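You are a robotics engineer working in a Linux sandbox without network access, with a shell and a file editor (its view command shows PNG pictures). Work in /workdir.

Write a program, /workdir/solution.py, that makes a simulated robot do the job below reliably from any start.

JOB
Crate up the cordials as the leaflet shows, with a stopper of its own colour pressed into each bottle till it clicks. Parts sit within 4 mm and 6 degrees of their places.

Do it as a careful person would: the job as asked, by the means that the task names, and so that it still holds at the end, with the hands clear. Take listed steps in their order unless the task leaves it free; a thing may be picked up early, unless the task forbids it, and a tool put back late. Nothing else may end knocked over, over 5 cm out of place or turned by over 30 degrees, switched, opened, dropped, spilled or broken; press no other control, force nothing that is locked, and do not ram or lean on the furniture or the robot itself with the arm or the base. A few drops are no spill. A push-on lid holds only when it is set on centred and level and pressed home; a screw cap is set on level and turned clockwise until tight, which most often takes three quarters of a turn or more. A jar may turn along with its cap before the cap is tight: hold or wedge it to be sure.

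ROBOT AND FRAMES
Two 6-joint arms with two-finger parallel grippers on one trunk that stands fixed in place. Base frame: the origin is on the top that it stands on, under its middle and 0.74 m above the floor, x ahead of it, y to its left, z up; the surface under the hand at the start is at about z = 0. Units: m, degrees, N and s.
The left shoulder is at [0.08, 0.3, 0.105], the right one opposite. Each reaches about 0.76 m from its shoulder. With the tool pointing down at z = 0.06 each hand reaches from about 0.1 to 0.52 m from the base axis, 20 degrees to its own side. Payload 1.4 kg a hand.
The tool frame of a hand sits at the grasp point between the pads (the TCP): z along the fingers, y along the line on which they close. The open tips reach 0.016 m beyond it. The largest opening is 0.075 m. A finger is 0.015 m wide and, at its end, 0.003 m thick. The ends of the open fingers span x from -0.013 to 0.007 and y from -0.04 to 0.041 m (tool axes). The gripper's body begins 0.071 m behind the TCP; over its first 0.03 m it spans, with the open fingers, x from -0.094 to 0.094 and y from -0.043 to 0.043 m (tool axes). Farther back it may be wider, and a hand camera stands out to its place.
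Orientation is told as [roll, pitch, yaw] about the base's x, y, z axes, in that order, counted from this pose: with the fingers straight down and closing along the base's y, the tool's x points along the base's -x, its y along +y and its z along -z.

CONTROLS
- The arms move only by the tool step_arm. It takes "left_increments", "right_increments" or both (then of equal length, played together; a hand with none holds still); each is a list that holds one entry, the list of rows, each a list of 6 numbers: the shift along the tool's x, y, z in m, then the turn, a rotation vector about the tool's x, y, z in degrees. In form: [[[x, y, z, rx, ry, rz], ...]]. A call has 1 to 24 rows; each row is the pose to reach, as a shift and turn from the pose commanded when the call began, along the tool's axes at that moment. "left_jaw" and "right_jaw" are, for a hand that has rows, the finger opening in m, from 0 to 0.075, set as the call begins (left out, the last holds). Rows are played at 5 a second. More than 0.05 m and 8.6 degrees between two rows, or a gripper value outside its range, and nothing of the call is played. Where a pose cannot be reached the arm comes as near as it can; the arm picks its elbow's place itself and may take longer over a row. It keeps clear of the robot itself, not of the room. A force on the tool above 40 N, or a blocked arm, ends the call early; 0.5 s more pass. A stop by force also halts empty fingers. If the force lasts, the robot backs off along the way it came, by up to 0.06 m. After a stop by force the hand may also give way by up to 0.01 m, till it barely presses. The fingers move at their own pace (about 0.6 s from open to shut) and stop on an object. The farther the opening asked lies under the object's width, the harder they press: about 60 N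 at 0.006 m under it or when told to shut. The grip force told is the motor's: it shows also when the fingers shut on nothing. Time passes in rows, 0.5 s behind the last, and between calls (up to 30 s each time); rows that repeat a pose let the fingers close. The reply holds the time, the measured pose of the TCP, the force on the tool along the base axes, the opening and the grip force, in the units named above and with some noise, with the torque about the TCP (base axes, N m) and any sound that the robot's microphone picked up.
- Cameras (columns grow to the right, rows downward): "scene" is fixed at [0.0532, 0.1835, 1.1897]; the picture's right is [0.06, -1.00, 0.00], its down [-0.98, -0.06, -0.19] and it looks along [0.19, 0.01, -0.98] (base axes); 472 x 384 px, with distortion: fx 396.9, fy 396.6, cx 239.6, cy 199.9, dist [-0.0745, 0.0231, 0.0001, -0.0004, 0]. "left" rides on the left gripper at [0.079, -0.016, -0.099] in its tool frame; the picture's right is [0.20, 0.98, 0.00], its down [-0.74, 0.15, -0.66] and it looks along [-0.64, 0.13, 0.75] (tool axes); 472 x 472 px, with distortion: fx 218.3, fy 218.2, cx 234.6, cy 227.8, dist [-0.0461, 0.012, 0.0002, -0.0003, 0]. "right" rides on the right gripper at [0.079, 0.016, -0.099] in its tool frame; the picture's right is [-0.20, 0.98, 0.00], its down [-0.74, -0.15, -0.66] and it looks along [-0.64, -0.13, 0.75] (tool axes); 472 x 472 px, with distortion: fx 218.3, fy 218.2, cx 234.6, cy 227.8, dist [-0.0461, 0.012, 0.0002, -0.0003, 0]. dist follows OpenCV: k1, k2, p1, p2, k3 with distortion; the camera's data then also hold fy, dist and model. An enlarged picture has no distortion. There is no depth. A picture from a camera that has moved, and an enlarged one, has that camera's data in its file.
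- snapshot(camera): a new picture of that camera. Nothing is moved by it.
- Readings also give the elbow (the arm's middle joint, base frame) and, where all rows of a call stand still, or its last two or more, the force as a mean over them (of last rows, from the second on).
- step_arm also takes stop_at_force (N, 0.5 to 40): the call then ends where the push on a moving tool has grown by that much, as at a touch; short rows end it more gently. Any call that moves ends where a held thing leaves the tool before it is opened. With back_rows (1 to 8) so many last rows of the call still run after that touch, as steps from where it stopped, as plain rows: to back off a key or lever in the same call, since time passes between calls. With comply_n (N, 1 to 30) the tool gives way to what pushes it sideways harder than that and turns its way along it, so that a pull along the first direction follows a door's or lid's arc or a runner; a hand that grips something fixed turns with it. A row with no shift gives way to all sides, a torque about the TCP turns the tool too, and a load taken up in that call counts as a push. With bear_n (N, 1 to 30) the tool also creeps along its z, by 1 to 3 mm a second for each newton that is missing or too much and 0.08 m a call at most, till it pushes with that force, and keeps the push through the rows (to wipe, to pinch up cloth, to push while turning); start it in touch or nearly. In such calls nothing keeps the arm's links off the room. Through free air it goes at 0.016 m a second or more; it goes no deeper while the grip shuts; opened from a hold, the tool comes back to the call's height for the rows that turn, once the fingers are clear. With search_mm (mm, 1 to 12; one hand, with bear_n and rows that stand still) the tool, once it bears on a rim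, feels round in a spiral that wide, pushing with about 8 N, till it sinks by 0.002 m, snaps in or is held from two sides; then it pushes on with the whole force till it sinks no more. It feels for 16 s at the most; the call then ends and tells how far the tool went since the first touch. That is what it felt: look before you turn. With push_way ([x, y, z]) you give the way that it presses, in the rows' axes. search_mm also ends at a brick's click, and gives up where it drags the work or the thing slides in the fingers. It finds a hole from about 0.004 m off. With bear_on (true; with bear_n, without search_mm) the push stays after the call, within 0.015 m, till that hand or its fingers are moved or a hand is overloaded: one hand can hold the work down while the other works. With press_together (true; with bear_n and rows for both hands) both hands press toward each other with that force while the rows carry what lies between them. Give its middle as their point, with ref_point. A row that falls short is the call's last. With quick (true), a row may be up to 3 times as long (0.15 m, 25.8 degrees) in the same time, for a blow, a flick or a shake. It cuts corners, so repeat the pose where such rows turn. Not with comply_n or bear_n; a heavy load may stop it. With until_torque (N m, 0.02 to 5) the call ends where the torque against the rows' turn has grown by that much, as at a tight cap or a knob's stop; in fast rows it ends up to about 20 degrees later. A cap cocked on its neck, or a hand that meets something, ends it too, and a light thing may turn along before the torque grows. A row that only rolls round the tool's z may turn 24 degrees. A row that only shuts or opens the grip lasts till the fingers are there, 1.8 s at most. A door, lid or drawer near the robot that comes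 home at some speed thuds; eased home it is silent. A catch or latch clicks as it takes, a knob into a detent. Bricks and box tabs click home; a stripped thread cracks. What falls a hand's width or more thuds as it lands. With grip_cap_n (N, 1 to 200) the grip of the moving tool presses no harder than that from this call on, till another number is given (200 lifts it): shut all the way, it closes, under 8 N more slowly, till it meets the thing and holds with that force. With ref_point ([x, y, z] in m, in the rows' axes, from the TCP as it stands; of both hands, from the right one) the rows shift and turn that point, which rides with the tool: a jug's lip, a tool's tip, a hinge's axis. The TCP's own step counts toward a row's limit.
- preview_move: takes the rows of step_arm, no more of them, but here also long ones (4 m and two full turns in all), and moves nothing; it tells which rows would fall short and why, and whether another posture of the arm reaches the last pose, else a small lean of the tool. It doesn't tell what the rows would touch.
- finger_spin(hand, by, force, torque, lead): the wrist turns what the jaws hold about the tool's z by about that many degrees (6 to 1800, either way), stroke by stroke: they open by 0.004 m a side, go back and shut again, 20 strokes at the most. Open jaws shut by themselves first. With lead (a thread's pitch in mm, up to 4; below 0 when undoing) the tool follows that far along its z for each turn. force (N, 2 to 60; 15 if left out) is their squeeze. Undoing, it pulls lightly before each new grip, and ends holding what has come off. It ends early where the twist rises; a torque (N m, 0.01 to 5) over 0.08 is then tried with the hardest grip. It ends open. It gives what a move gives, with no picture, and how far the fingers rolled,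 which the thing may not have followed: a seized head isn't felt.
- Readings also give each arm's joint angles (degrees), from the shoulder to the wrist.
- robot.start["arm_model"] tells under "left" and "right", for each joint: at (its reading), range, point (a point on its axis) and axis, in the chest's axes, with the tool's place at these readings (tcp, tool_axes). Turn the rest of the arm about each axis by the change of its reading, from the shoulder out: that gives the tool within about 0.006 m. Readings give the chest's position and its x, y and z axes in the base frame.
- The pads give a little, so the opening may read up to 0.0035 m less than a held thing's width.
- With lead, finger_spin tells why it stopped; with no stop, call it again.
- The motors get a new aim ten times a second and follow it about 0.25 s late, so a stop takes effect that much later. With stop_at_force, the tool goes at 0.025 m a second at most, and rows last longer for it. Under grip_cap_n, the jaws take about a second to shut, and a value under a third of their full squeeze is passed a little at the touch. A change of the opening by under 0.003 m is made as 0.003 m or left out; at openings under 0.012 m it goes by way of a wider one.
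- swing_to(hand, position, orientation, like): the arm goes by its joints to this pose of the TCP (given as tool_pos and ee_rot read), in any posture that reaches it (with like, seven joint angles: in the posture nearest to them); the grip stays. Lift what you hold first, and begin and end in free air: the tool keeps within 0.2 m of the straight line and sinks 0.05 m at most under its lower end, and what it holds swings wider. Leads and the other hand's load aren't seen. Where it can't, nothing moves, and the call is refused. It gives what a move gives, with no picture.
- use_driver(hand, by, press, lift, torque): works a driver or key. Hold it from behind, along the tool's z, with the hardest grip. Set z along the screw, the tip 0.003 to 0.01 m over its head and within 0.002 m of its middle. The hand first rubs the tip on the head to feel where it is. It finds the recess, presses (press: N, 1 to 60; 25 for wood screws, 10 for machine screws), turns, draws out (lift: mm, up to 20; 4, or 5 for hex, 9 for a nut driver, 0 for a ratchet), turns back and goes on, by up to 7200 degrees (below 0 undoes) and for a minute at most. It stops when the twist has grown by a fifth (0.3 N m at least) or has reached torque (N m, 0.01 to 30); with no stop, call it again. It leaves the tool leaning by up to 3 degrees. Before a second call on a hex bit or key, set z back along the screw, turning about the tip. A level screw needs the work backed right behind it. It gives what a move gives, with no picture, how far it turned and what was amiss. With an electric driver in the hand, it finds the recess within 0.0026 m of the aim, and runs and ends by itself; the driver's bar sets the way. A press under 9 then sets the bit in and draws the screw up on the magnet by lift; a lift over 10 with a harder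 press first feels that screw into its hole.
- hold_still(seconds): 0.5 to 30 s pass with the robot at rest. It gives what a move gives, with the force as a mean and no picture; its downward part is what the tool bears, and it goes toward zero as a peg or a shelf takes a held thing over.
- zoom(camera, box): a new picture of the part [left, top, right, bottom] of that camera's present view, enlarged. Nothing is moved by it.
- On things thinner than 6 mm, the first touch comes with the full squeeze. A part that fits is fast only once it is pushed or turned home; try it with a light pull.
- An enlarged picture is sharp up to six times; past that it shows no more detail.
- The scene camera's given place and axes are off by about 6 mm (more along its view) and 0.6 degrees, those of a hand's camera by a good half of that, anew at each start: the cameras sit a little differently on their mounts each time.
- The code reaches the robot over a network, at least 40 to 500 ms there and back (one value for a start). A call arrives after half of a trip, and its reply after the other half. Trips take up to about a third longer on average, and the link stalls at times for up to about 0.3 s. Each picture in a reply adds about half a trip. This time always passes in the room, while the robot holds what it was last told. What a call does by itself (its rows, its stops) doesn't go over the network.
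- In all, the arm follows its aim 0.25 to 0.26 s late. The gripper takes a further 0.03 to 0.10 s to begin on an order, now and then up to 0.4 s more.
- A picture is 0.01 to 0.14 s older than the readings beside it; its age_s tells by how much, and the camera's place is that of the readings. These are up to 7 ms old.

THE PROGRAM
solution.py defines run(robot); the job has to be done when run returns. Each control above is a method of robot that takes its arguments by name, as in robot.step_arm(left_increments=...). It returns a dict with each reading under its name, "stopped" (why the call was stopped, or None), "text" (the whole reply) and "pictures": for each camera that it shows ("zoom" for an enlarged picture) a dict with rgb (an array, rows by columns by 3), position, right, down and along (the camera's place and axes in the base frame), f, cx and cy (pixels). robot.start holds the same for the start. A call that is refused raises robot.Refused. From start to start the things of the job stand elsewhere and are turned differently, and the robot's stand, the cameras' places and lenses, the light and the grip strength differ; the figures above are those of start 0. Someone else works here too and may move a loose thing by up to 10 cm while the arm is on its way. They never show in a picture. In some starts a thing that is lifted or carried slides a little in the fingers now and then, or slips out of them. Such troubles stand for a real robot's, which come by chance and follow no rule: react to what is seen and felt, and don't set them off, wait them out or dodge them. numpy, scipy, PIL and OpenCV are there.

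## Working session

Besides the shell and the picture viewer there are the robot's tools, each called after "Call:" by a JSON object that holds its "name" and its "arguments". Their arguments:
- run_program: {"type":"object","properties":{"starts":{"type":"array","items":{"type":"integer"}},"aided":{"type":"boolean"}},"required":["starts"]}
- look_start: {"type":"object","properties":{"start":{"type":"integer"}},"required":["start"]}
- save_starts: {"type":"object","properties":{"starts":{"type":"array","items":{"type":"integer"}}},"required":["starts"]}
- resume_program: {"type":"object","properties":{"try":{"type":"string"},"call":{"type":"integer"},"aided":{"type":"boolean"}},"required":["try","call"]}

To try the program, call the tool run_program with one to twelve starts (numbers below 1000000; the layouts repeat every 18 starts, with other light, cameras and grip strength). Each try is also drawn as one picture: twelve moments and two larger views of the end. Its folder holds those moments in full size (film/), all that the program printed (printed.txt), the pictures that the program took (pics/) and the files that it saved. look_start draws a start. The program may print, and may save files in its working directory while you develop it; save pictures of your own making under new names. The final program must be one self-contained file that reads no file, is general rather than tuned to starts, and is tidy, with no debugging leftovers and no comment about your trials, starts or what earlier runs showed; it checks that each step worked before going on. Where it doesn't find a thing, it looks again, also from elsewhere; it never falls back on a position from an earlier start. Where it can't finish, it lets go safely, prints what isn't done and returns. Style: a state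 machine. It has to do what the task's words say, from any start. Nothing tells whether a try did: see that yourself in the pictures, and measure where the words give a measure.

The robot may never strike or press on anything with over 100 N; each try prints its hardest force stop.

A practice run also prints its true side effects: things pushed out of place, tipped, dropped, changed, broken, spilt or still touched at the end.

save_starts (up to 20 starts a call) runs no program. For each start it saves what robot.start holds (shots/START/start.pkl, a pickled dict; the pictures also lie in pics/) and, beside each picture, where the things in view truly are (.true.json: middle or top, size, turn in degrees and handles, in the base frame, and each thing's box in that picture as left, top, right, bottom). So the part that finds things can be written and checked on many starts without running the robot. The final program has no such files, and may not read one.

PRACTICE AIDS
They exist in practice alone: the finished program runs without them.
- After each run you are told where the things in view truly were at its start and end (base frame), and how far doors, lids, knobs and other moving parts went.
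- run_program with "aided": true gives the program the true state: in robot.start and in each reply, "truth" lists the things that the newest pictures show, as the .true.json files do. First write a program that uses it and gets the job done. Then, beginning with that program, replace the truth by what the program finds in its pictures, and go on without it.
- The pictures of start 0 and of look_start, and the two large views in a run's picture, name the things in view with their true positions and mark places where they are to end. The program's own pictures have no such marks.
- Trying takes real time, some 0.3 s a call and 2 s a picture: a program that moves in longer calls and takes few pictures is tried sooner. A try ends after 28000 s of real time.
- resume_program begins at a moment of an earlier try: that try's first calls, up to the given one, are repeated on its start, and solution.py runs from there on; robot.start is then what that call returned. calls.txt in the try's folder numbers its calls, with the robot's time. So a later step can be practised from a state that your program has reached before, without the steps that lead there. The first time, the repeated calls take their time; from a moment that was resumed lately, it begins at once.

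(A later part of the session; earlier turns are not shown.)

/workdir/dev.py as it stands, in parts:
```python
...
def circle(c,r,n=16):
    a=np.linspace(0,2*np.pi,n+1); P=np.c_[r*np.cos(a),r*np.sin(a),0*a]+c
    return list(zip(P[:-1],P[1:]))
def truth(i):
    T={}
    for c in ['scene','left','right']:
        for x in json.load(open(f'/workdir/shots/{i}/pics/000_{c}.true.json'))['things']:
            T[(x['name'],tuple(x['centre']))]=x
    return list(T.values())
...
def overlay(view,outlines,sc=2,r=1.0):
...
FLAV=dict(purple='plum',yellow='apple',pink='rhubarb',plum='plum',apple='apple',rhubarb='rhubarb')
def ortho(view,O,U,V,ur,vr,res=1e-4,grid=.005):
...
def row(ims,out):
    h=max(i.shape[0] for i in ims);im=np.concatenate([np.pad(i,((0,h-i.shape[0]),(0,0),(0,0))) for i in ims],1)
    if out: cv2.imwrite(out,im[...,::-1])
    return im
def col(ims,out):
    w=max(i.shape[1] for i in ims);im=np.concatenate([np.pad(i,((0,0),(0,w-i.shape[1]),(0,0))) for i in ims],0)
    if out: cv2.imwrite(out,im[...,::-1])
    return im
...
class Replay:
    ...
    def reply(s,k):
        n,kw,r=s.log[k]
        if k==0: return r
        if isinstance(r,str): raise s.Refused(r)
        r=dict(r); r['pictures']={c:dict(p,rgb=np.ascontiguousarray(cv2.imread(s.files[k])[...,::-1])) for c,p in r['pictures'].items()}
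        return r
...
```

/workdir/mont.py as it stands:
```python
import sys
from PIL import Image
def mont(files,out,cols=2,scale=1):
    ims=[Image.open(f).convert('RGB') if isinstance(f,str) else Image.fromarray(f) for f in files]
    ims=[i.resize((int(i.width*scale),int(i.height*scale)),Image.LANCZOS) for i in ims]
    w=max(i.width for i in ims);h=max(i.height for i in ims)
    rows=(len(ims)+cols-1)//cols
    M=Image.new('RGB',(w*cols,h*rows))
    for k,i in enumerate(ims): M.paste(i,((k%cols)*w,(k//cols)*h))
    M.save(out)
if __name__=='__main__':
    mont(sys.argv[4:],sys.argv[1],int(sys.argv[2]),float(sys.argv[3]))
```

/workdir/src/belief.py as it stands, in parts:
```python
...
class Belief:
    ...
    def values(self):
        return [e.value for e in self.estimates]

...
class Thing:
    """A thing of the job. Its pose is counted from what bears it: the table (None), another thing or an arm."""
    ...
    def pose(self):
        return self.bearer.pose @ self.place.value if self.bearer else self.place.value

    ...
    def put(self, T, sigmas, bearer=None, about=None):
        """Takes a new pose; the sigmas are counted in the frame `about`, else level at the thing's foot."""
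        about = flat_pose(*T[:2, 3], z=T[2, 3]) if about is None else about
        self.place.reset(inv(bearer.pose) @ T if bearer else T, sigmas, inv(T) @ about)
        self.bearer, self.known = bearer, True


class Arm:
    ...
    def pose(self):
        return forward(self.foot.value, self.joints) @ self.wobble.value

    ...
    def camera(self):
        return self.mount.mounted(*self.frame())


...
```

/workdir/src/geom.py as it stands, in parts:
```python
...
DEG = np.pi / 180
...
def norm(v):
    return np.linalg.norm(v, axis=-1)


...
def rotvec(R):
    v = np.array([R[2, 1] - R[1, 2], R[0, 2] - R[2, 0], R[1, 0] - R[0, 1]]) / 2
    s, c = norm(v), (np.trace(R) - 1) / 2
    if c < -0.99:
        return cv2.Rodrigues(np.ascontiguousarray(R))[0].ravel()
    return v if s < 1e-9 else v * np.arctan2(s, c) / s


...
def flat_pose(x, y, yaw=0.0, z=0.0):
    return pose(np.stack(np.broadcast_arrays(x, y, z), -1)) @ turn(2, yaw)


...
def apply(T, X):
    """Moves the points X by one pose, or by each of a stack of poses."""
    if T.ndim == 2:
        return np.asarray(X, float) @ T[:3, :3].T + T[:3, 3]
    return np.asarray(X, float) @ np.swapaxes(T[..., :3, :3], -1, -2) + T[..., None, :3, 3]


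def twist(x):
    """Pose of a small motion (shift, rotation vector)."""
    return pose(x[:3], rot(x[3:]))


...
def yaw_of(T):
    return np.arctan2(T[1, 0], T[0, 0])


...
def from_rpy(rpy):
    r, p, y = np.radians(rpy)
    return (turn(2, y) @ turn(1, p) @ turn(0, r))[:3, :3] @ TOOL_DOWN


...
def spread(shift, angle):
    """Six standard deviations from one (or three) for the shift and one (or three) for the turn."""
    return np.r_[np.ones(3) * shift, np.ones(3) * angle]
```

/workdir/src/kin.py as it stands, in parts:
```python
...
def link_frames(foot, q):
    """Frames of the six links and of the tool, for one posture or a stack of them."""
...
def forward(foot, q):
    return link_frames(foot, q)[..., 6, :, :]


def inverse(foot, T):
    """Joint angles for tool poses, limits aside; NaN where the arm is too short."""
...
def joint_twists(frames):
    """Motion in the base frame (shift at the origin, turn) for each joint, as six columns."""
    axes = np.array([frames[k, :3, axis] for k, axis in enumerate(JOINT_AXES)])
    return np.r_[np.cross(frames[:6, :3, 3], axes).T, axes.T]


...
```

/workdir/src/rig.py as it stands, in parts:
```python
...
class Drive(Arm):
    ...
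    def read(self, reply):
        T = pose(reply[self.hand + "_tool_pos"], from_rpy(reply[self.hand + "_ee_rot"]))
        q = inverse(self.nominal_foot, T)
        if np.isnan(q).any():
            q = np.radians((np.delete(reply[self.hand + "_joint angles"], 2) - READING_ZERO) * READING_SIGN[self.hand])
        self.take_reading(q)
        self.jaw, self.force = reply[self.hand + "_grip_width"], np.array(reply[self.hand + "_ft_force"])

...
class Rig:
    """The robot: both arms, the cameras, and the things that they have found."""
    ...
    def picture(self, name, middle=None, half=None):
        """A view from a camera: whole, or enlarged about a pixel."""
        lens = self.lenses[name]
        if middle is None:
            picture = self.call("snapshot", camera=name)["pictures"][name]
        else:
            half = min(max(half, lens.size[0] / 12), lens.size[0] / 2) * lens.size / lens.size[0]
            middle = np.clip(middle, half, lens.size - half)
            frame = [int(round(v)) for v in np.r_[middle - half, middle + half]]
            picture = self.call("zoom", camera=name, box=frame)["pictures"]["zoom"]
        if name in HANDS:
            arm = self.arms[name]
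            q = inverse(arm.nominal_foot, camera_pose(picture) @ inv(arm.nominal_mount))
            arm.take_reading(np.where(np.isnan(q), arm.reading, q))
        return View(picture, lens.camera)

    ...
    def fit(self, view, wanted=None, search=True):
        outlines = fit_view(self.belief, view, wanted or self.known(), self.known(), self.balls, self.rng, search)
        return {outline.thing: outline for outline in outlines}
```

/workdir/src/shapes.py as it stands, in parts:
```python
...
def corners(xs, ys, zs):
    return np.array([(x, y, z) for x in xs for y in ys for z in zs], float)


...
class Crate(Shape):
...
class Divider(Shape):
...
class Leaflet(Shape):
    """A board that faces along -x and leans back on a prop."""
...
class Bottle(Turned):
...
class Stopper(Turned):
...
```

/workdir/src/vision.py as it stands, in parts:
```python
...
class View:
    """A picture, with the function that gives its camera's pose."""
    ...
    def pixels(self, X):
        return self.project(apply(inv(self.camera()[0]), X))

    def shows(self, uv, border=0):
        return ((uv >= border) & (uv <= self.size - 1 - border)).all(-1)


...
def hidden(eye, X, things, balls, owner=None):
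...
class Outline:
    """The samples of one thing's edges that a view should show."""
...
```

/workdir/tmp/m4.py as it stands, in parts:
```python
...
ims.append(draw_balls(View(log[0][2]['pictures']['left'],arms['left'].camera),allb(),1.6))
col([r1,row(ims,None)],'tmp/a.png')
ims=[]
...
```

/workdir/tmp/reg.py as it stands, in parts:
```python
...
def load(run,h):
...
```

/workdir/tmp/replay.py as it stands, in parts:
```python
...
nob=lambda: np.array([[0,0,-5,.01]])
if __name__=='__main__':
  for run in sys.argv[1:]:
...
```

```bash
cd /workdir; cat > tmp/t.py <<'E'
from dev import *
from vision import *
np.set_printoptions(precision=2)
out=pickle.load(open('runs/012_start3/out.pkl','rb'))[1:];F=flat_pose(.06,-.3);q0=out[0][2];print(q0)
for tag,a,q,f in out[:36]:
    A,Q=forward(F,a*DEG),forward(F,q*DEG)
    print(tag,' '.join('%5.2f'%v for v in q-q0),'|',' '.join('%5.2f'%v for v in a-q),'|',' '.join('%5.2f'%v for v in (Q[:3,3]-A[:3,3])*1e3),'|',' '.join('%5.2f'%v for v in rotvec(Q[:3,:3]@A[:3,:3].T)/DEG))
R=Replay('012_start3'); print(R.log[9][2]['text'][:900]); print(R.log[9][1])
E
./py tmp/t.py
```

```text
[ 34.76   3.66 -12.82 -31.27  -0.15  -0.1 ]
s  0.00  0.00  0.00  0.00  0.00  0.00 |  0.16 -0.44  0.63 -0.60 -0.32 -0.32 |  0.40 -0.22 -0.21 | -0.20  0.36  0.29
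s  0.00  0.08  0.06 -0.04 -0.01 -0.02 |  0.16 -0.58  0.78 -0.71 -0.32 -0.30 |  0.58 -0.08 -0.45 | -0.25  0.45  0.27
s  0.01  0.06  0.11 -0.06 -0.01 -0.03 |  0.15 -0.61  0.93 -0.84 -0.31 -0.29 |  0.48 -0.08  0.04 | -0.26  0.45  0.27
s  0.10 -0.01  0.70 -0.38 -0.12 -0.09 |  0.06 -0.59  0.55 -0.67 -0.21 -0.23 |  0.14  0.11 -1.87 | -0.40  0.59  0.25
s  0.08 -0.02  0.79 -0.49 -0.11 -0.08 |  0.08 -0.64  0.67 -0.71 -0.22 -0.24 |  0.36  0.11 -1.51 | -0.39  0.57  0.25
s  0.08 -0.03  0.82 -0.54 -0.11 -0.08 |  0.08 -0.69  0.84 -0.81 -0.21 -0.24 |  0.47  0.21 -0.94 | -0.37  0.54  0.24
s  0.10 -0.05  1.14 -0.78 -0.11 -0.10 |  0.06 -0.72  0.73 -0.72 -0.22 -0.22 |  0.54  0.41 -1.67 | -0.39  0.60  0.25
s  0.09 -0.05  1.16 -0.87 -0.10 -0.09 |  0.07 -0.77  0.91 -0.79 -0.22 -0.23 |  0.76  0.53 -1.04 | -0.35  0.55  0.25
s  0.19 -0.08  1.51 -1.14 -0.17 -0.14 | -0.03 -0.79  0.76 -0.66 -0.15 -0.18 |  0.64  1.04 -1.84 | -0.40  0.57  0.26
s  0.15 -0.16  1.72 -1.34 -0.16 -0.13 |  0.02 -0.76  0.75 -0.61 -0.16 -0.19 |  0.89  0.90 -1.57 | -0.35  0.51  0.23
s  0.14 -0.19  1.75 -1.34 -0.16 -0.13 |  0.02 -0.79  0.93 -0.76 -0.16 -0.19 |  0.79  0.80 -0.99 | -0.36  0.52  0.23
s  0.17 -0.40  2.29 -1.57 -0.17 -0.15 | -0.01 -0.63  0.59 -0.68 -0.15 -0.17 |  0.05  0.49 -1.90 | -0.41  0.60  0.24
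s  0.21 -0.44  2.52 -1.78 -0.21 -0.20 | -0.05 -0.64  0.55 -0.62 -0.11 -0.12 |  0.08  0.73 -2.07 | -0.40  0.59  0.21
s  0.21 -0.45  2.61 -1.88 -0.22 -0.20 | -0.05 -0.68  0.66 -0.67 -0.11 -0.12 |  0.19  0.84 -1.71 | -0.39  0.57  0.21
s  0.21 -0.47  2.66 -1.92 -0.22 -0.20 | -0.05 -0.71  0.81 -0.77 -0.11 -0.12 |  0.20  0.84 -1.18 | -0.38  0.55  0.21
s  0.23 -0.43  2.85 -2.09 -0.23 -0.23 | -0.07 -0.80  0.81 -0.75 -0.09 -0.09 |  0.38  1.10 -1.74 | -0.42  0.62  0.20
s  0.24 -0.44  2.94 -2.19 -0.24 -0.24 | -0.08 -0.84  0.92 -0.80 -0.09 -0.08 |  0.49  1.21 -1.38 | -0.40  0.59  0.20
s  0.15 -0.65  3.47 -2.50 -0.21 -0.18 |  0.01 -0.68  0.59 -0.63 -0.12 -0.14 |  0.42  0.44 -2.10 | -0.42  0.60  0.17
s  0.16 -0.66  3.49 -2.50 -0.21 -0.19 |  0.01 -0.72  0.77 -0.78 -0.11 -0.13 |  0.32  0.44 -1.52 | -0.42  0.60  0.17
s  0.21 -0.69  3.90 -2.89 -0.24 -0.21 | -0.05 -0.74  0.55 -0.55 -0.08 -0.11 |  0.50  0.98 -2.52 | -0.43  0.60  0.19
s  0.21 -0.80  4.14 -3.07 -0.24 -0.21 | -0.05 -0.67  0.50 -0.51 -0.08 -0.11 |  0.43  0.88 -2.29 | -0.39  0.55  0.18
s  0.17 -0.83  4.17 -3.10 -0.19 -0.16 | -0.01 -0.69  0.67 -0.62 -0.13 -0.16 |  0.50  0.76 -1.63 | -0.37  0.53  0.22
w  0.12 -0.84  4.36 -3.28 -0.20 -0.19 |  0.04 -0.44 -0.50  0.29 -0.13 -0.13 |  0.85  0.61 -5.33 | -0.36  0.53  0.15
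w  0.13 -0.86  4.52 -3.43 -0.20 -0.19 |  0.03 -0.66  0.32 -0.30 -0.13 -0.13 |  0.95  0.71 -2.93 | -0.36  0.53  0.15
w  0.15 -0.86  4.53 -3.43 -0.21 -0.21 |  0.01 -0.41 -0.67  0.44 -0.11 -0.11 |  0.85  0.81 -5.93 | -0.36  0.53  0.15
w  0.09 -0.83  4.47 -3.40 -0.18 -0.16 |  0.07 -0.69  0.37 -0.32 -0.15 -0.16 |  1.15  0.61 -2.83 | -0.36  0.53  0.15
w  0.13 -0.82  4.46 -3.40 -0.20 -0.19 |  0.03 -0.46 -0.60  0.41 -0.12 -0.13 |  1.05  0.81 -5.83 | -0.36  0.53  0.15
w  0.15 -0.86  4.50 -3.51 -0.21 -0.21 |  0.01 -0.66  0.34 -0.22 -0.11 -0.11 |  1.15  1.01 -2.63 | -0.30  0.45  0.15
w  0.16 -0.81  4.40 -3.35 -0.22 -0.21 |  0.00 -0.47 -0.54  0.36 -0.11 -0.11 |  0.95  0.91 -5.63 | -0.36  0.53  0.15
w  0.19 -0.87  4.47 -3.46 -0.17 -0.16 | -0.03 -0.65  0.37 -0.26 -0.15 -0.16 |  0.85  1.21 -2.43 | -0.30  0.45  0.25
w  0.15 -0.88  4.50 -3.49 -0.21 -0.21 |  0.01 -0.40 -0.64  0.50 -0.11 -0.11 |  1.05  0.91 -5.53 | -0.30  0.45  0.15
w  0.18 -0.86  4.48 -3.48 -0.23 -0.23 | -0.02 -0.66  0.36 -0.24 -0.09 -0.09 |  1.05  1.11 -2.53 | -0.30  0.45  0.15
w  0.16 -0.85  4.42 -3.33 -0.22 -0.22 | -0.00 -0.43 -0.56  0.34 -0.10 -0.10 |  0.75  0.81 -5.53 | -0.36  0.53  0.15
w  0.18 -0.90  4.50 -3.46 -0.23 -0.23 | -0.02 -0.62  0.34 -0.26 -0.09 -0.09 |  0.85  1.01 -2.43 | -0.30  0.45  0.15
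w  0.13 -0.88  4.45 -3.33 -0.20 -0.20 |  0.03 -0.40 -0.58  0.34 -0.12 -0.12 |  0.75  0.61 -5.53 | -0.36  0.53  0.15
w  0.16 -0.94  4.54 -3.46 -0.22 -0.22 | -0.00 -0.58  0.30 -0.26 -0.10 -0.10 |  0.75  0.81 -2.43 | -0.30  0.45  0.15
time_s: 19.6
left_tool_pos: [0.3971, 0.2957, 0.1299]
left_ee_rot: [-0.3, 0.4, 0.1]
left_ft_force: [0.5, -0.6, -0.2]
left_wrist_torque: [0.04, -0.01, 0.0]
left_grip_width: 0.0751
left_grasp_force: 0.0
left_joint angles: [0.5, 25.0, 0.0, 72.9, 82.5, 89.7, 0.6]
left_elbow: [0.192, 0.2988, 0.344]
right_tool_pos: [0.3822, -0.0773, 0.2536]
right_ee_rot: [0.0, -40.3, 34.6]
right_ft_force: [2.0, 0.4, 2.3]
right_wrist_torque: [-0.04, 0.05, 0.05]
right_grip_width: 0.0751
right_grasp_force: 0.0
right_joint angles: [34.7, 3.7, 0.0, 77.4, 58.5, 90.1, 0.1]
right_elbow: [0.091, -0.279, 0.368]
right joints allow a turn about the tool's z of: [120.0, -120.0]
chest position: [0.0, -0.0, 0.1053]
chest axes: [[1.0, 0.0, 0.0], [0.0, 1.0, 0.0], [0.0, 0.0, 1.0]]
{'right_increments': [[[0.0003923792190010933, 8.583642272519398e-07, 0.0004539138813770584, 1.6395552991425834e-16, -1.4843685708148626e-14, 1.3043451058414033e-15], [0.0003923792190010933, 8.583642272519398e-07, 0.0004539138813770584, 1.6395552991425834e-16, -1.4843685708148626e-14, 1.3043451058414033e-15]]]}
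```

```bash
cd /workdir; cat > tmp/t.py <<'E'
from dev import *
from rig import *
rows=[]
for s in range(9,18):
    R=Replay(f'009_start{s}'); foot=flat_pose(0.06,0.3); aim=None
    for n,kw,r in R.log[1:]:
        if n=='swing_to' and kw['hand']=='left': aim=pose(kw['position'],from_rpy(kw['orientation']))
        if n=='step_arm' and 'left_increments' in kw and aim is not None:
            x=np.array(kw['left_increments'][0][-1]); aim=aim@twist(np.r_[x[:3],x[3:]*DEG])
            qa=inverse(foot,aim); q=inverse(foot,pose(r['left_tool_pos'],from_rpy(r['left_ee_rot'])))
            fr=link_frames(foot,q); F=np.array(r.get('left_mean force',r['left_ft_force']));M=np.array(r['left_wrist_torque'])
            tau=joint_twists(fr).T@np.r_[F,M+np.cross(fr[6,:3,3],F)]
            rows.append(np.r_[s,qa-q,tau])
rows=np.array(rows)
for j in range(6):
    x,y=rows[:,1+j],rows[:,7+j]; k=np.polyfit(x,y,1); k2=np.polyfit(y,x,1)
    print(j,k,1/k2[0],np.corrcoef(x,y)[0,1].round(2),'tau sd',y.std().round(3))
L={}
for i in range(18):
    R=Replay(f'00[89]_start{i}'); items=[]
    src=truth(i)
    for n,kw,r in R.log:
        t=r.get('truth') if not isinstance(r,str) else None
        if t:
            for v in (t.values() if isinstance(t,dict) else [t]): src+= v['things'] if isinstance(v,dict) else v
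    for x in src:
        if not any(x['name']==y['name'] and norm(np.array(x['centre'])-y['centre'])<.015 for y in items): items.append(x)
    L[i]=items
    import collections
    c=collections.Counter(x['name'].split()[-1] for x in items); print(i,dict(c))
pickle.dump(L,open('tmp/layouts.pkl','wb'))
for i in L:
    for x in L[i]:
        if x['tilt']>10 or (i==3 and x['name'].split()[-1] not in('stopper','bottle')): print(i,{k:v for k,v in x.items() if k not in('box','handles')})
E
./py tmp/t.py
```

```text
0 [-33.2626   0.002 ] -131.6712794453594 -0.5 tau sd 0.304
1 [27.4047  0.0046] 206.1294072544494 0.36 tau sd 0.475
2 [-79.5804  -0.1478] -115.87422923944993 -0.83 tau sd 0.952
3 [39.0885 -0.0016] 97.43706210612253 0.63 tau sd 0.571
4 [5.2348 0.0031] 107.9663725834419 0.22 tau sd 0.162
5 [-6.5194 -0.0026] -20.666815457224846 -0.56 tau sd 0.068
0 {'crate': 1, 'divider': 3, 'bottle': 6, 'stopper': 6}
1 {'crate': 1, 'divider': 3, 'bottle': 6, 'stopper': 6, 'rack': 1, 'leaflet': 1, 'block': 1}
2 {'crate': 1, 'divider': 3, 'bottle': 6, 'stopper': 6}
3 {'crate': 1, 'divider': 3, 'bottle': 6, 'stopper': 6}
4 {'crate': 1, 'divider': 3, 'bottle': 6, 'stopper': 6}
5 {'crate': 1, 'divider': 3, 'bottle': 6, 'stopper': 6}
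6 {'crate': 1, 'divider': 3, 'bottle': 6, 'stopper': 6, 'rack': 1}
7 {'crate': 1, 'divider': 3, 'bottle': 6, 'stopper': 6}
8 {'crate': 1, 'divider': 3, 'bottle': 6, 'stopper': 6, 'leaflet': 1}
9 {'crate': 1, 'divider': 3, 'bottle': 6, 'stopper': 6}
10 {'crate': 1, 'divider': 3, 'bottle': 6, 'stopper': 6, 'rack': 1, 'block': 1}
11 {'crate': 1, 'divider': 3, 'bottle': 6, 'stopper': 6}
12 {'crate': 1, 'divider': 3, 'bottle': 6, 'stopper': 6, 'block': 1, 'rack': 1}
13 {'crate': 1, 'divider': 3, 'bottle': 6, 'stopper': 6}
14 {'crate': 1, 'divider': 3, 'bottle': 6, 'stopper': 6}
15 {'crate': 1, 'divider': 3, 'bottle': 6, 'stopper': 6, 'rack': 1, 'leaflet': 1}
16 {'crate': 1, 'divider': 3, 'bottle': 6, 'stopper': 6}
17 {'crate': 1, 'divider': 3, 'bottle': 6, 'stopper': 6}
2 {'name': 'rhubarb cordial bottle', 'centre': [0.25, -0.198, 0.026], 'size': [0.052, 0.052, 0.165], 'yaw': 115.0, 'tilt': 90, 'foot_top_z': [0.0, 0.052]}
3 {'name': 'cordial crate', 'centre': [0.401, 0.018, 0.037], 'size': [0.193, 0.13, 0.074], 'yaw': -92.0, 'tilt': 0, 'foot_top_z': [0.0, 0.074]}
3 {'name': 'long divider', 'centre': [0.379, 0.263, 0.055], 'size': [0.171, 0.004, 0.086], 'yaw': -99.0, 'tilt': 0, 'foot_top_z': [0.012, 0.098]}
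3 {'name': 'short divider', 'centre': [0.28, 0.278, 0.055], 'size': [0.112, 0.004, 0.086], 'yaw': -99.0, 'tilt': 0, 'foot_top_z': [0.012, 0.098]}
3 {'name': 'short divider', 'centre': [0.329, 0.271, 0.055], 'size': [0.112, 0.004, 0.086], 'yaw': -99.0, 'tilt': 0, 'foot_top_z': [0.012, 0.098]}
3 {'name': 'yellow stopper', 'centre': [0.203, 0.017, 0.015], 'size': [0.03, 0.03, 0.029], 'yaw': 98.0, 'tilt': 90, 'foot_top_z': [-0.003, 0.032]}
4 {'name': 'yellow stopper', 'centre': [0.196, 0.044, 0.015], 'size': [0.03, 0.03, 0.029], 'yaw': 91.0, 'tilt': 90, 'foot_top_z': [-0.003, 0.032]}
5 {'name': 'pink stopper', 'centre': [0.192, 0.155, 0.013], 'size': [0.03, 0.03, 0.029], 'yaw': -66.0, 'tilt': 63, 'foot_top_z': [-0.012, 0.039]}
7 {'name': 'pink stopper', 'centre': [0.294, 0.166, 0.013], 'size': [0.03, 0.03, 0.029], 'yaw': -83.0, 'tilt': 64, 'foot_top_z': [-0.009, 0.035]}
12 {'name': 'purple stopper', 'centre': [0.285, -0.178, 0.013], 'size': [0.03, 0.03, 0.029], 'yaw': 30.0, 'tilt': 64, 'foot_top_z': [-0.009, 0.035]}
14 {'name': 'purple stopper', 'centre': [0.277, 0.152, 0.013], 'size': [0.03, 0.03, 0.029], 'yaw': 87.0, 'tilt': 64, 'foot_top_z': [-0.009, 0.035]}
17 {'name': 'yellow stopper', 'centre': [0.202, 0.026, 0.013], 'size': [0.03, 0.03, 0.029], 'yaw': -72.0, 'tilt': 64, 'foot_top_z': [-0.009, 0.035]}
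```

```bash
cd /workdir; cat > tmp/mos.py <<'E'
from dev import *
from rig import *
def load(i):
    R=Replay(f'00[89]_start{i}'); rig=Rig(R); views=[]; balls=[]
    for k,(n,kw,r) in enumerate(R.log):
        if k==0: continue
        if 'left_tool_pos' in r:
            for a in rig.arms.values(): a.read(r)
        if n in('snapshot','zoom'):
            p=list(R.reply(k)['pictures'].values())[0]; views.append(View(p,rig.scene.mounted)); balls.append(rig.balls())
    return rig,views,balls
if __name__=='__main__':
    ims=[]
    for i in map(int,sys.argv[1:]):
        rig,views,balls=load(i)
        xs=np.arange(.85,-.08,-.0016);ys=np.arange(.72,-.75,-.0016)
        X=np.stack(np.broadcast_arrays(xs[:,None],ys[None],0.03),-1); im=np.zeros(X.shape[:2]+(3,),np.uint8)
        for v in views[:10]:
            uv=v.pixels(X.reshape(-1,3)).reshape(*X.shape[:2],2).astype(np.float32); m=v.shows(uv,2)
            im[m]=cv2.remap(v.rgb,uv,None,cv2.INTER_LINEAR)[m]
        ims.append(im)
    col([row(ims[k:k+2],None) for k in range(0,len(ims),2)],'tmp/a.png')
E
./py tmp/mos.py 2 4 7 12
```

```text
(no output)
```

View /workdir/tmp/a.png

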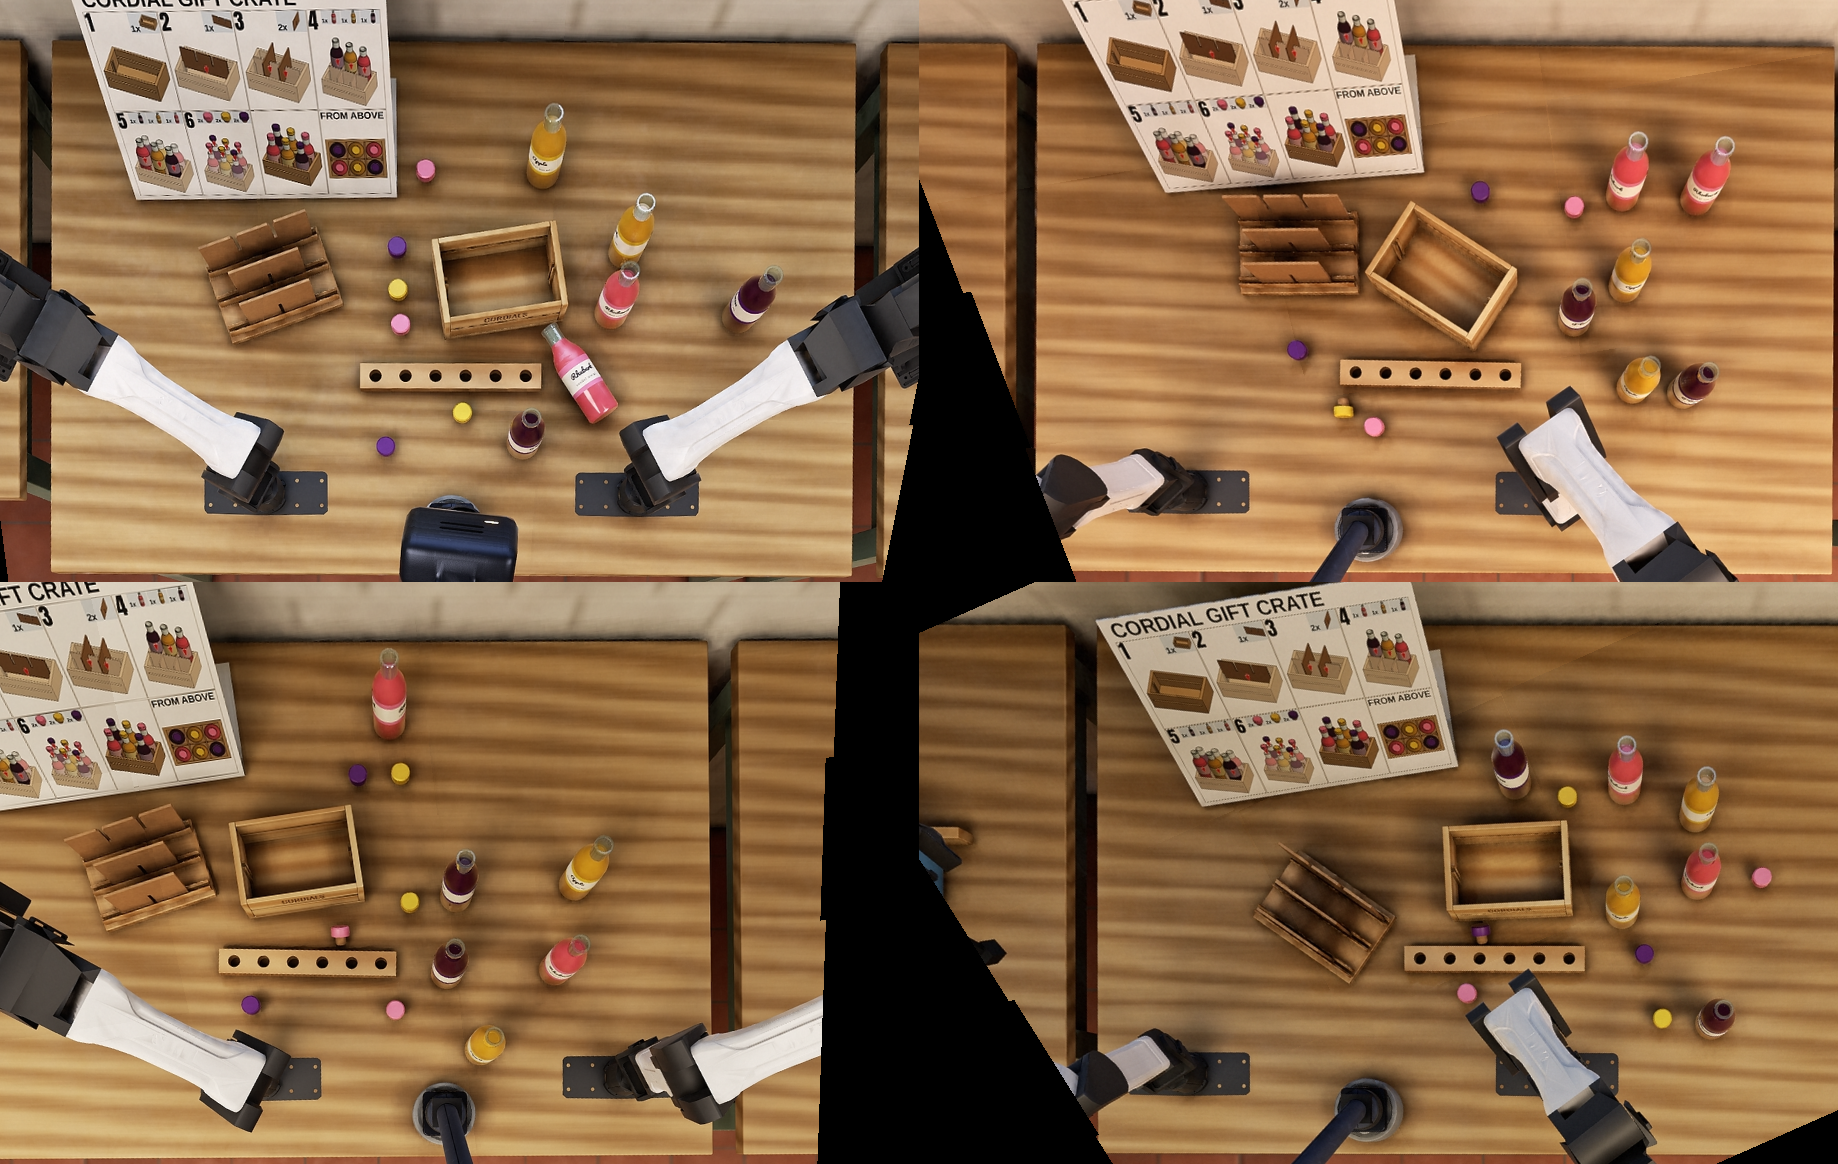

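```bash
cd /workdir; cat >> tmp/mos.py <<'E'
def mosaic(tiles):
    f=tiles[0].focal[0]
    lo=np.min([(-t.centre)*f/t.focal for t in tiles],0); hi=np.max([(t.size-1-t.centre)*f/t.focal for t in tiles],0)
    w,h=(hi-lo).astype(int); rgb=np.zeros((h,w,3),np.uint8)
    for t in tiles:
        s=f/t.focal[0]; M=np.c_[s*np.eye(2),-t.centre*s-lo]
        cv2.warpAffine(t.rgb,M,(w,h),rgb,cv2.INTER_LINEAR,cv2.BORDER_TRANSPARENT)
    return View(dict(rgb=rgb,f=f,cx=-lo[0],cy=-lo[1]),tiles[0].camera)
LAY=pickle.load(open('/workdir/tmp/layouts.pkl','rb'))
def true_things(rig,i):
    for x in LAY[i]:
        n=x['name'];c=x['centre'];T=flat_pose(c[0],c[1],x['yaw']*DEG,x['foot_top_z'][0]);sg=spread([.0005,.0005,.0001],[.001,.001,.01]);B=rig.belief
        if x['tilt']>10: continue
        if 'crate' in n: t=Thing(B,'crate',Crate())
        elif 'long' in n: t=Thing(B,'long divider',Divider(.171,(-.0295,.0295),True));sg[3:5]=.02
        elif 'short' in n: t=Thing(B,'short divider',Divider(.112,(0,),False));sg[3:5]=.02
        elif 'bottle' in n: t=Thing(B,'bottle',Bottle(FLAV[n.split()[0]]),FLAV[n.split()[0]])
        elif 'stopper' in n and 'block' not in n: t=Thing(B,'stopper',Stopper(FLAV[n.split()[0]]),FLAV[n.split()[0]])
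        else: continue
        t.put(T,sg); rig.things.append(t)
E
cat > tmp/t.py <<'E'
from dev import *
sys.path.insert(0,'tmp')
from mos import *
import collections
S=collections.defaultdict(list);sup=collections.defaultdict(list)
for i in range(18):
    rig,views,balls=load(i); rig.balls=lambda: balls[0]; v=mosaic(views[1:10]); true_things(rig,i); o=rig.fit(v)
    for t,x in o.items(): sup[t.name].append(x.support)
    eye=v.camera()[0][:3,3]; L=cv2.GaussianBlur(np.log(v.rgb.astype(np.float32)+10),(0,0),1)
    def col_at(X,own=None):
        X=X[~hidden(eye,X,rig.things,balls[0],own)]; uv=v.pixels(X); uv=uv[v.shows(uv,1)].round().astype(int); return L[uv[:,1],uv[:,0]]
    W=col_at(corners(np.arange(.1,.5,.01),np.arange(-.55,.5,.01),[0])); w=np.median(W,0)
    S['wood'].append(W[::8]-w)
    print(i,np.exp(w).round()-10,end='')
    for t in rig.things:
        a=np.arctan2(*(eye-t.middle)[1::-1])+np.linspace(-1,1,5)-yaw_of(t.pose)
        if t.kind=='stopper': S[t.name].append(col_at(apply(t.pose,np.r_[circle(.008,.029,np.arange(6)),circle(.015,.021,a)]),t)-w)
        if t.kind=='bottle':
            S[t.name].append(col_at(apply(t.pose,np.r_[circle(.026,.03,a),circle(.025,.103,a),circle(.02,.118,a)]),t)-w)
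            S['white'].append(col_at(apply(t.pose,np.r_[circle(.0262,.07,a)]),t)-w)
        if 'div' in t.kind: S['div'].append(col_at(apply(t.pose,corners(np.linspace(-.05,.05,8),(-.002,.002),(.05,.07))),t)-w)
print(v.size,{k:(np.mean(x).round(2),np.min(x).round(2)) for k,x in sup.items()})
C={'wood':(150,110,60),'div':(0,160,0),'white':(128,128,128),'plum bottle':(90,0,60),'plum stopper':(120,0,255),'apple bottle':(255,150,0),'apple stopper':(220,220,0),'rhubarb bottle':(255,0,0),'rhubarb stopper':(255,130,220)}
ims=[np.full((600,600,3),255,np.uint8) for _ in range(2)]
for im in ims:
    for g in range(0,600,100): cv2.line(im,(g,0),(g,600),(200,200,200));cv2.line(im,(0,g),(600,g),(200,200,200))
for k,c in C.items():
    P=np.concatenate(S[k]); u=P[:,0]-P[:,1]; w=P[:,1]-P[:,2]; l=P[:,0]
    print(k,np.median(np.c_[u,w,l],0))
    for im,y in zip(ims,(w,l)):
        for a,b in zip(u,y): cv2.circle(im,(int(200+a*200),int(300-b*200)),1,c,-1)
row(ims,'tmp/a.png')
E
./py tmp/t.py
```

```text
0 [173. 124.  75.]1 [144. 113.  72.]2 [158. 119.  80.]3 [191. 153. 104.]4 [173. 120.  72.]5 [164. 119.  74.]6 [167. 126.  74.]7 [144. 101.  58.]8 [148. 120.  83.]9 [157. 113.  68.]10 [149. 108.  65.]11 [150. 105.  61.]12 [125.  88.  51.]13 [144.  97.  55.]14 [206. 144.  91.]15 [144. 112.  71.]16 [171. 126.  77.]17 [154. 113.  72.][1166  946] {'crate': (np.float64(0.84), np.float64(0.77)), 'long divider': (np.float64(0.78), np.float64(0.66)), 'short divider': (np.float64(0.8), np.float64(0.67)), 'plum bottle': (np.float64(0.32), np.float64(0.06)), 'apple bottle': (np.float64(0.35), np.float64(0.16)), 'rhubarb bottle': (np.float64(0.43), np.float64(0.28)), 'plum stopper': (np.float64(0.69), np.float64(0.55)), 'apple stopper': (np.float64(0.39), np.float64(0.05)), 'rhubarb stopper': (np.float64(0.48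), np.float64(0.32))}
wood [-0.0055 -0.0047  0.    ]
div [ 0.1449  0.129  -0.1981]
white [-0.1798 -0.2796  0.1595]
plum bottle [ 0.4428 -0.4337 -0.8097]
plum stopper [ 0.3809 -1.117  -0.4771]
apple bottle [0.0787 0.778  0.0838]
apple stopper [-0.1367  0.6418  0.2326]
rhubarb bottle [ 0.613  -0.3721  0.1119]
rhubarb stopper [ 0.1774 -0.542   0.2458]
```

View /workdir/tmp/a.png

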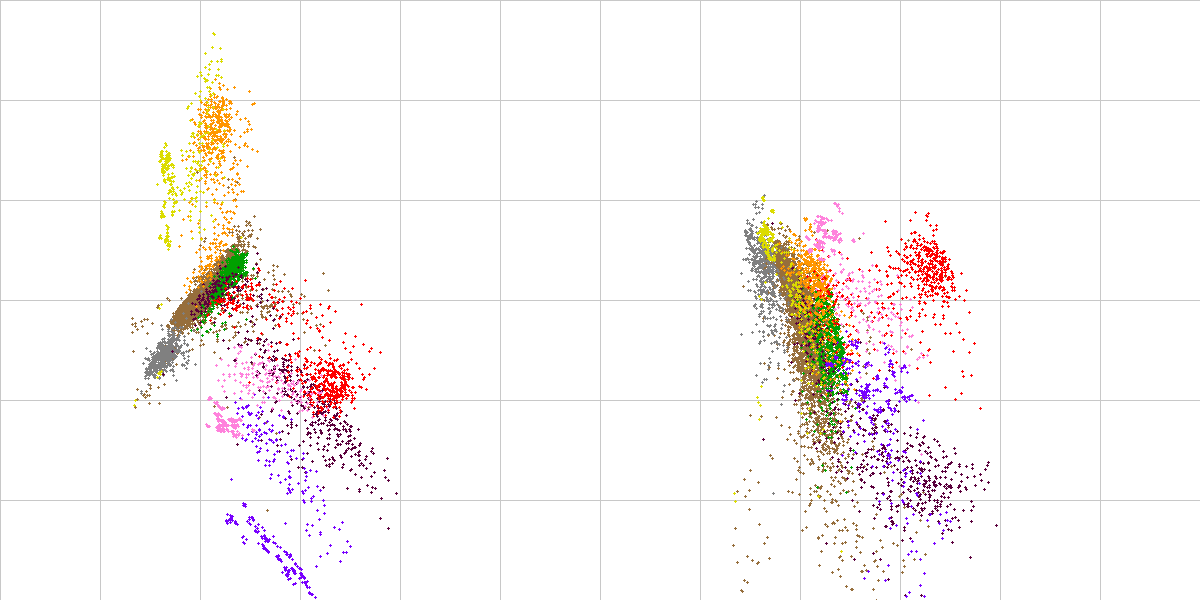

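```bash
cd /workdir; cat > tmp/t.py <<'E'
from dev import *
sys.path.insert(0,'tmp')
from mos import *
ims=[]
for i in (2,4,7):
    rig,views,balls=load(i); rig.balls=lambda: balls[0]; v=mosaic(views[1:10]); true_things(rig,i); o=rig.fit(v)
    im=overlay(v,o.values(),3,1.2)
    for t in rig.things[4:]:
        if t.kind=='bottle' or t.flavour!='plum':
            u=(v.pixels(t.middle)*3).astype(int); r=130 if t.kind=='bottle' else 65
            c=np.pad(im,((r,r),(r,r),(0,0)))[u[1]:u[1]+2*r,u[0]:u[0]+2*r]; ims.append(cv2.resize(c,(260,260)))
col([row(ims[k:k+7],None) for k in range(0,28,7)],'tmp/a.png')
E
./py tmp/t.py
```

```text
(no output)
```

View /workdir/tmp/a.png

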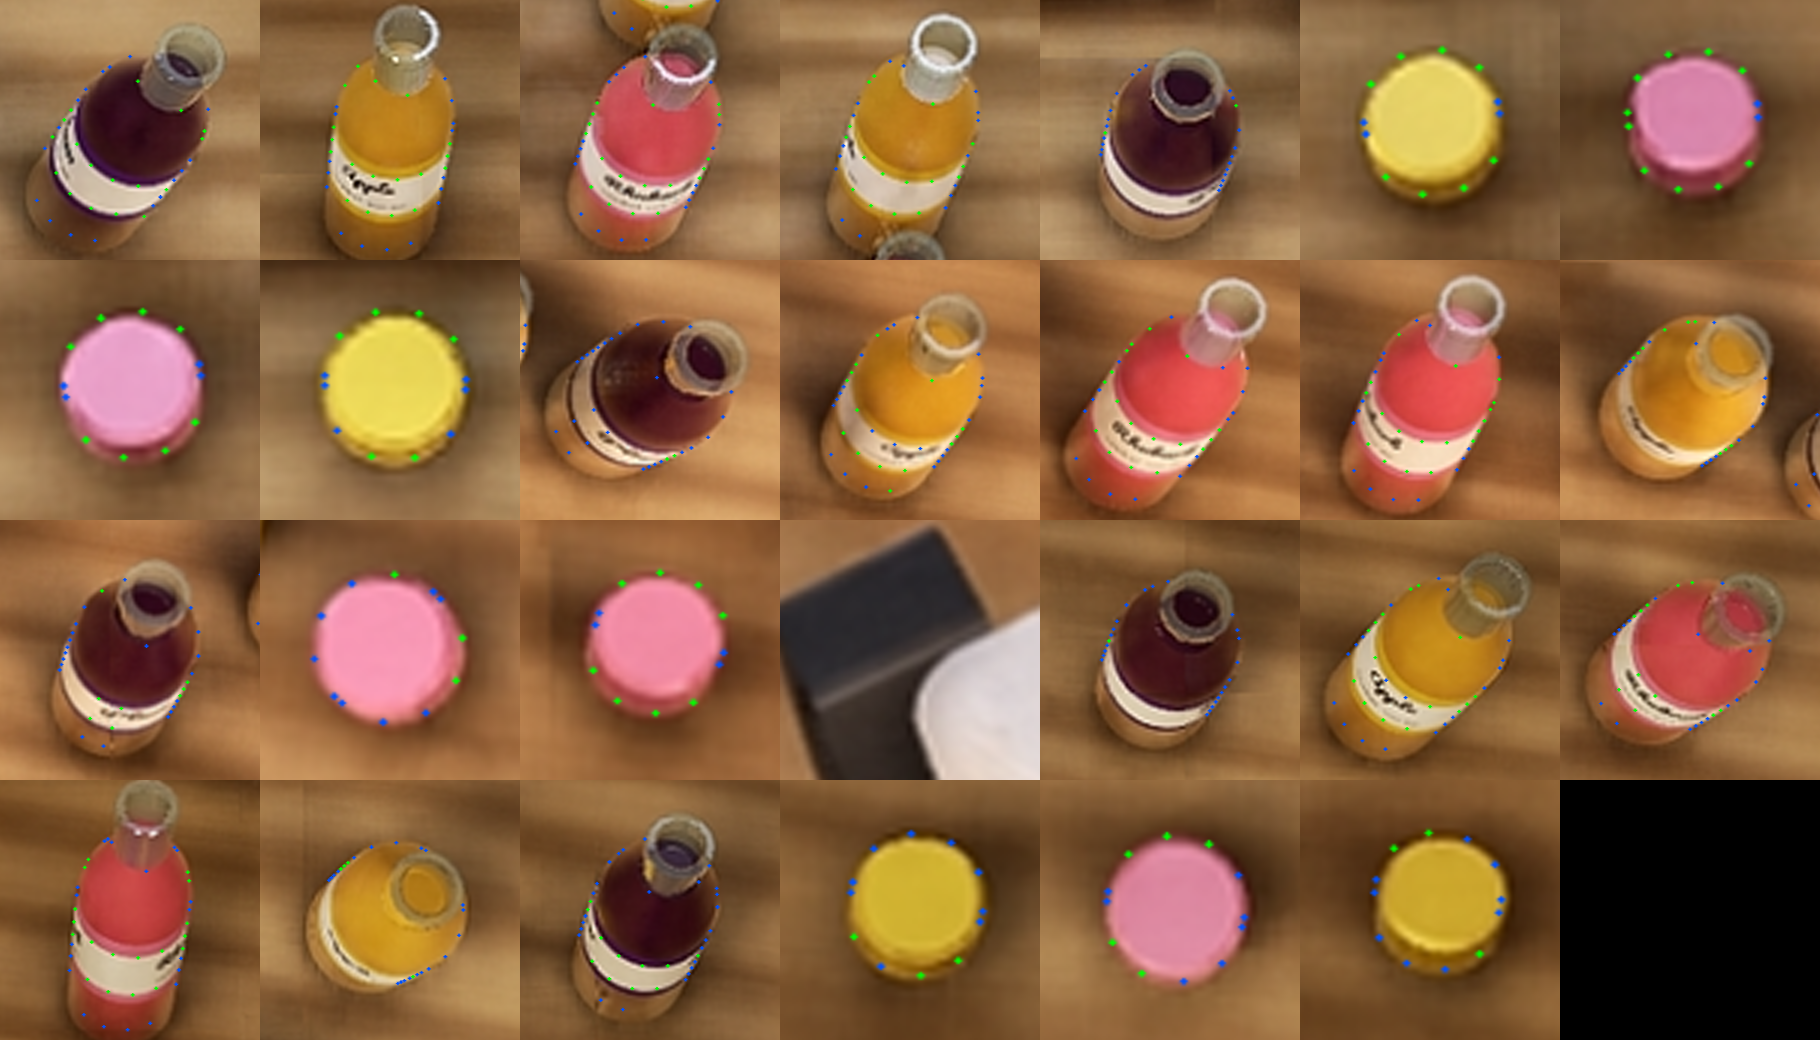

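```bash
cd /workdir; cat > tmp/t.py <<'E'
from dev import *
sys.path.insert(0,'tmp')
from mos import *
ims=[]
for i,name,z,ur,vr in ((12,'rack',.012,(-.12,.12),(-.09,.09)),(15,'rack',.012,(-.12,.12),(-.09,.09)),(10,'block',.018,(-.17,.17),(-.04,.04)),(12,'block',.018,(-.17,.17),(-.04,.04))):
    rig,views,balls=load(i); rig.balls=lambda: balls[0]; v=mosaic(views[1:10]); true_things(rig,i); o=rig.fit(v)
    x=[x for x in LAY[i] if name in x['name']][0]; print(x['centre'],x['size'],x['yaw']); T=flat_pose(*x['centre'][:2],x['yaw']*DEG,z)
    ims.append(ortho(v,T[:3,3],T[:3,0],T[:3,1],ur,vr,3.2e-4 if name=='rack' else 4.5e-4,.02))
for i in (1,8,15):
    rig,views,balls=load(i); rig.balls=lambda: balls[0]; v=mosaic(views[1:10]); true_things(rig,i); o=rig.fit(v)
    x=[x for x in LAY[i] if 'leaf' in x['name']][0]; print(x['centre'],x['size'],x['yaw']); T=flat_pose(*x['centre'][:2],(x['yaw']+90)*DEG)
    t=Thing(rig.belief,'leaflet',Leaflet()); t.put(T,0); o=Outline(v,t,[],balls[0]); im=overlay(v,[o],1,1.5); u=v.pixels(t.middle).astype(int)
    ims.append(np.pad(im,((300,300),(300,300),(0,0)))[u[1]+100:u[1]+520,u[0]+50:u[0]+550])
col([row(ims[:2],None),row(ims[2:4],None),row(ims[4:],None)],'tmp/a.png')
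E
./py tmp/t.py
```

```text
[0.313, 0.076, 0.013] [0.19, 0.132, 0.026] -125.0
[0.323, 0.17, 0.013] [0.19, 0.132, 0.026] -93.0
[0.245, 0.0, 0.009] [0.29, 0.04, 0.018] -90.0
[0.245, -0.2, 0.009] [0.29, 0.04, 0.018] -90.0
[0.621, 0.455, 0.133] [0.42, 0.193, 0.265] -82.0
[0.363, 0.347, 0.133] [0.42, 0.193, 0.265] -41.0
[0.61, 0.173, 0.133] [0.42, 0.193, 0.265] -93.0
```

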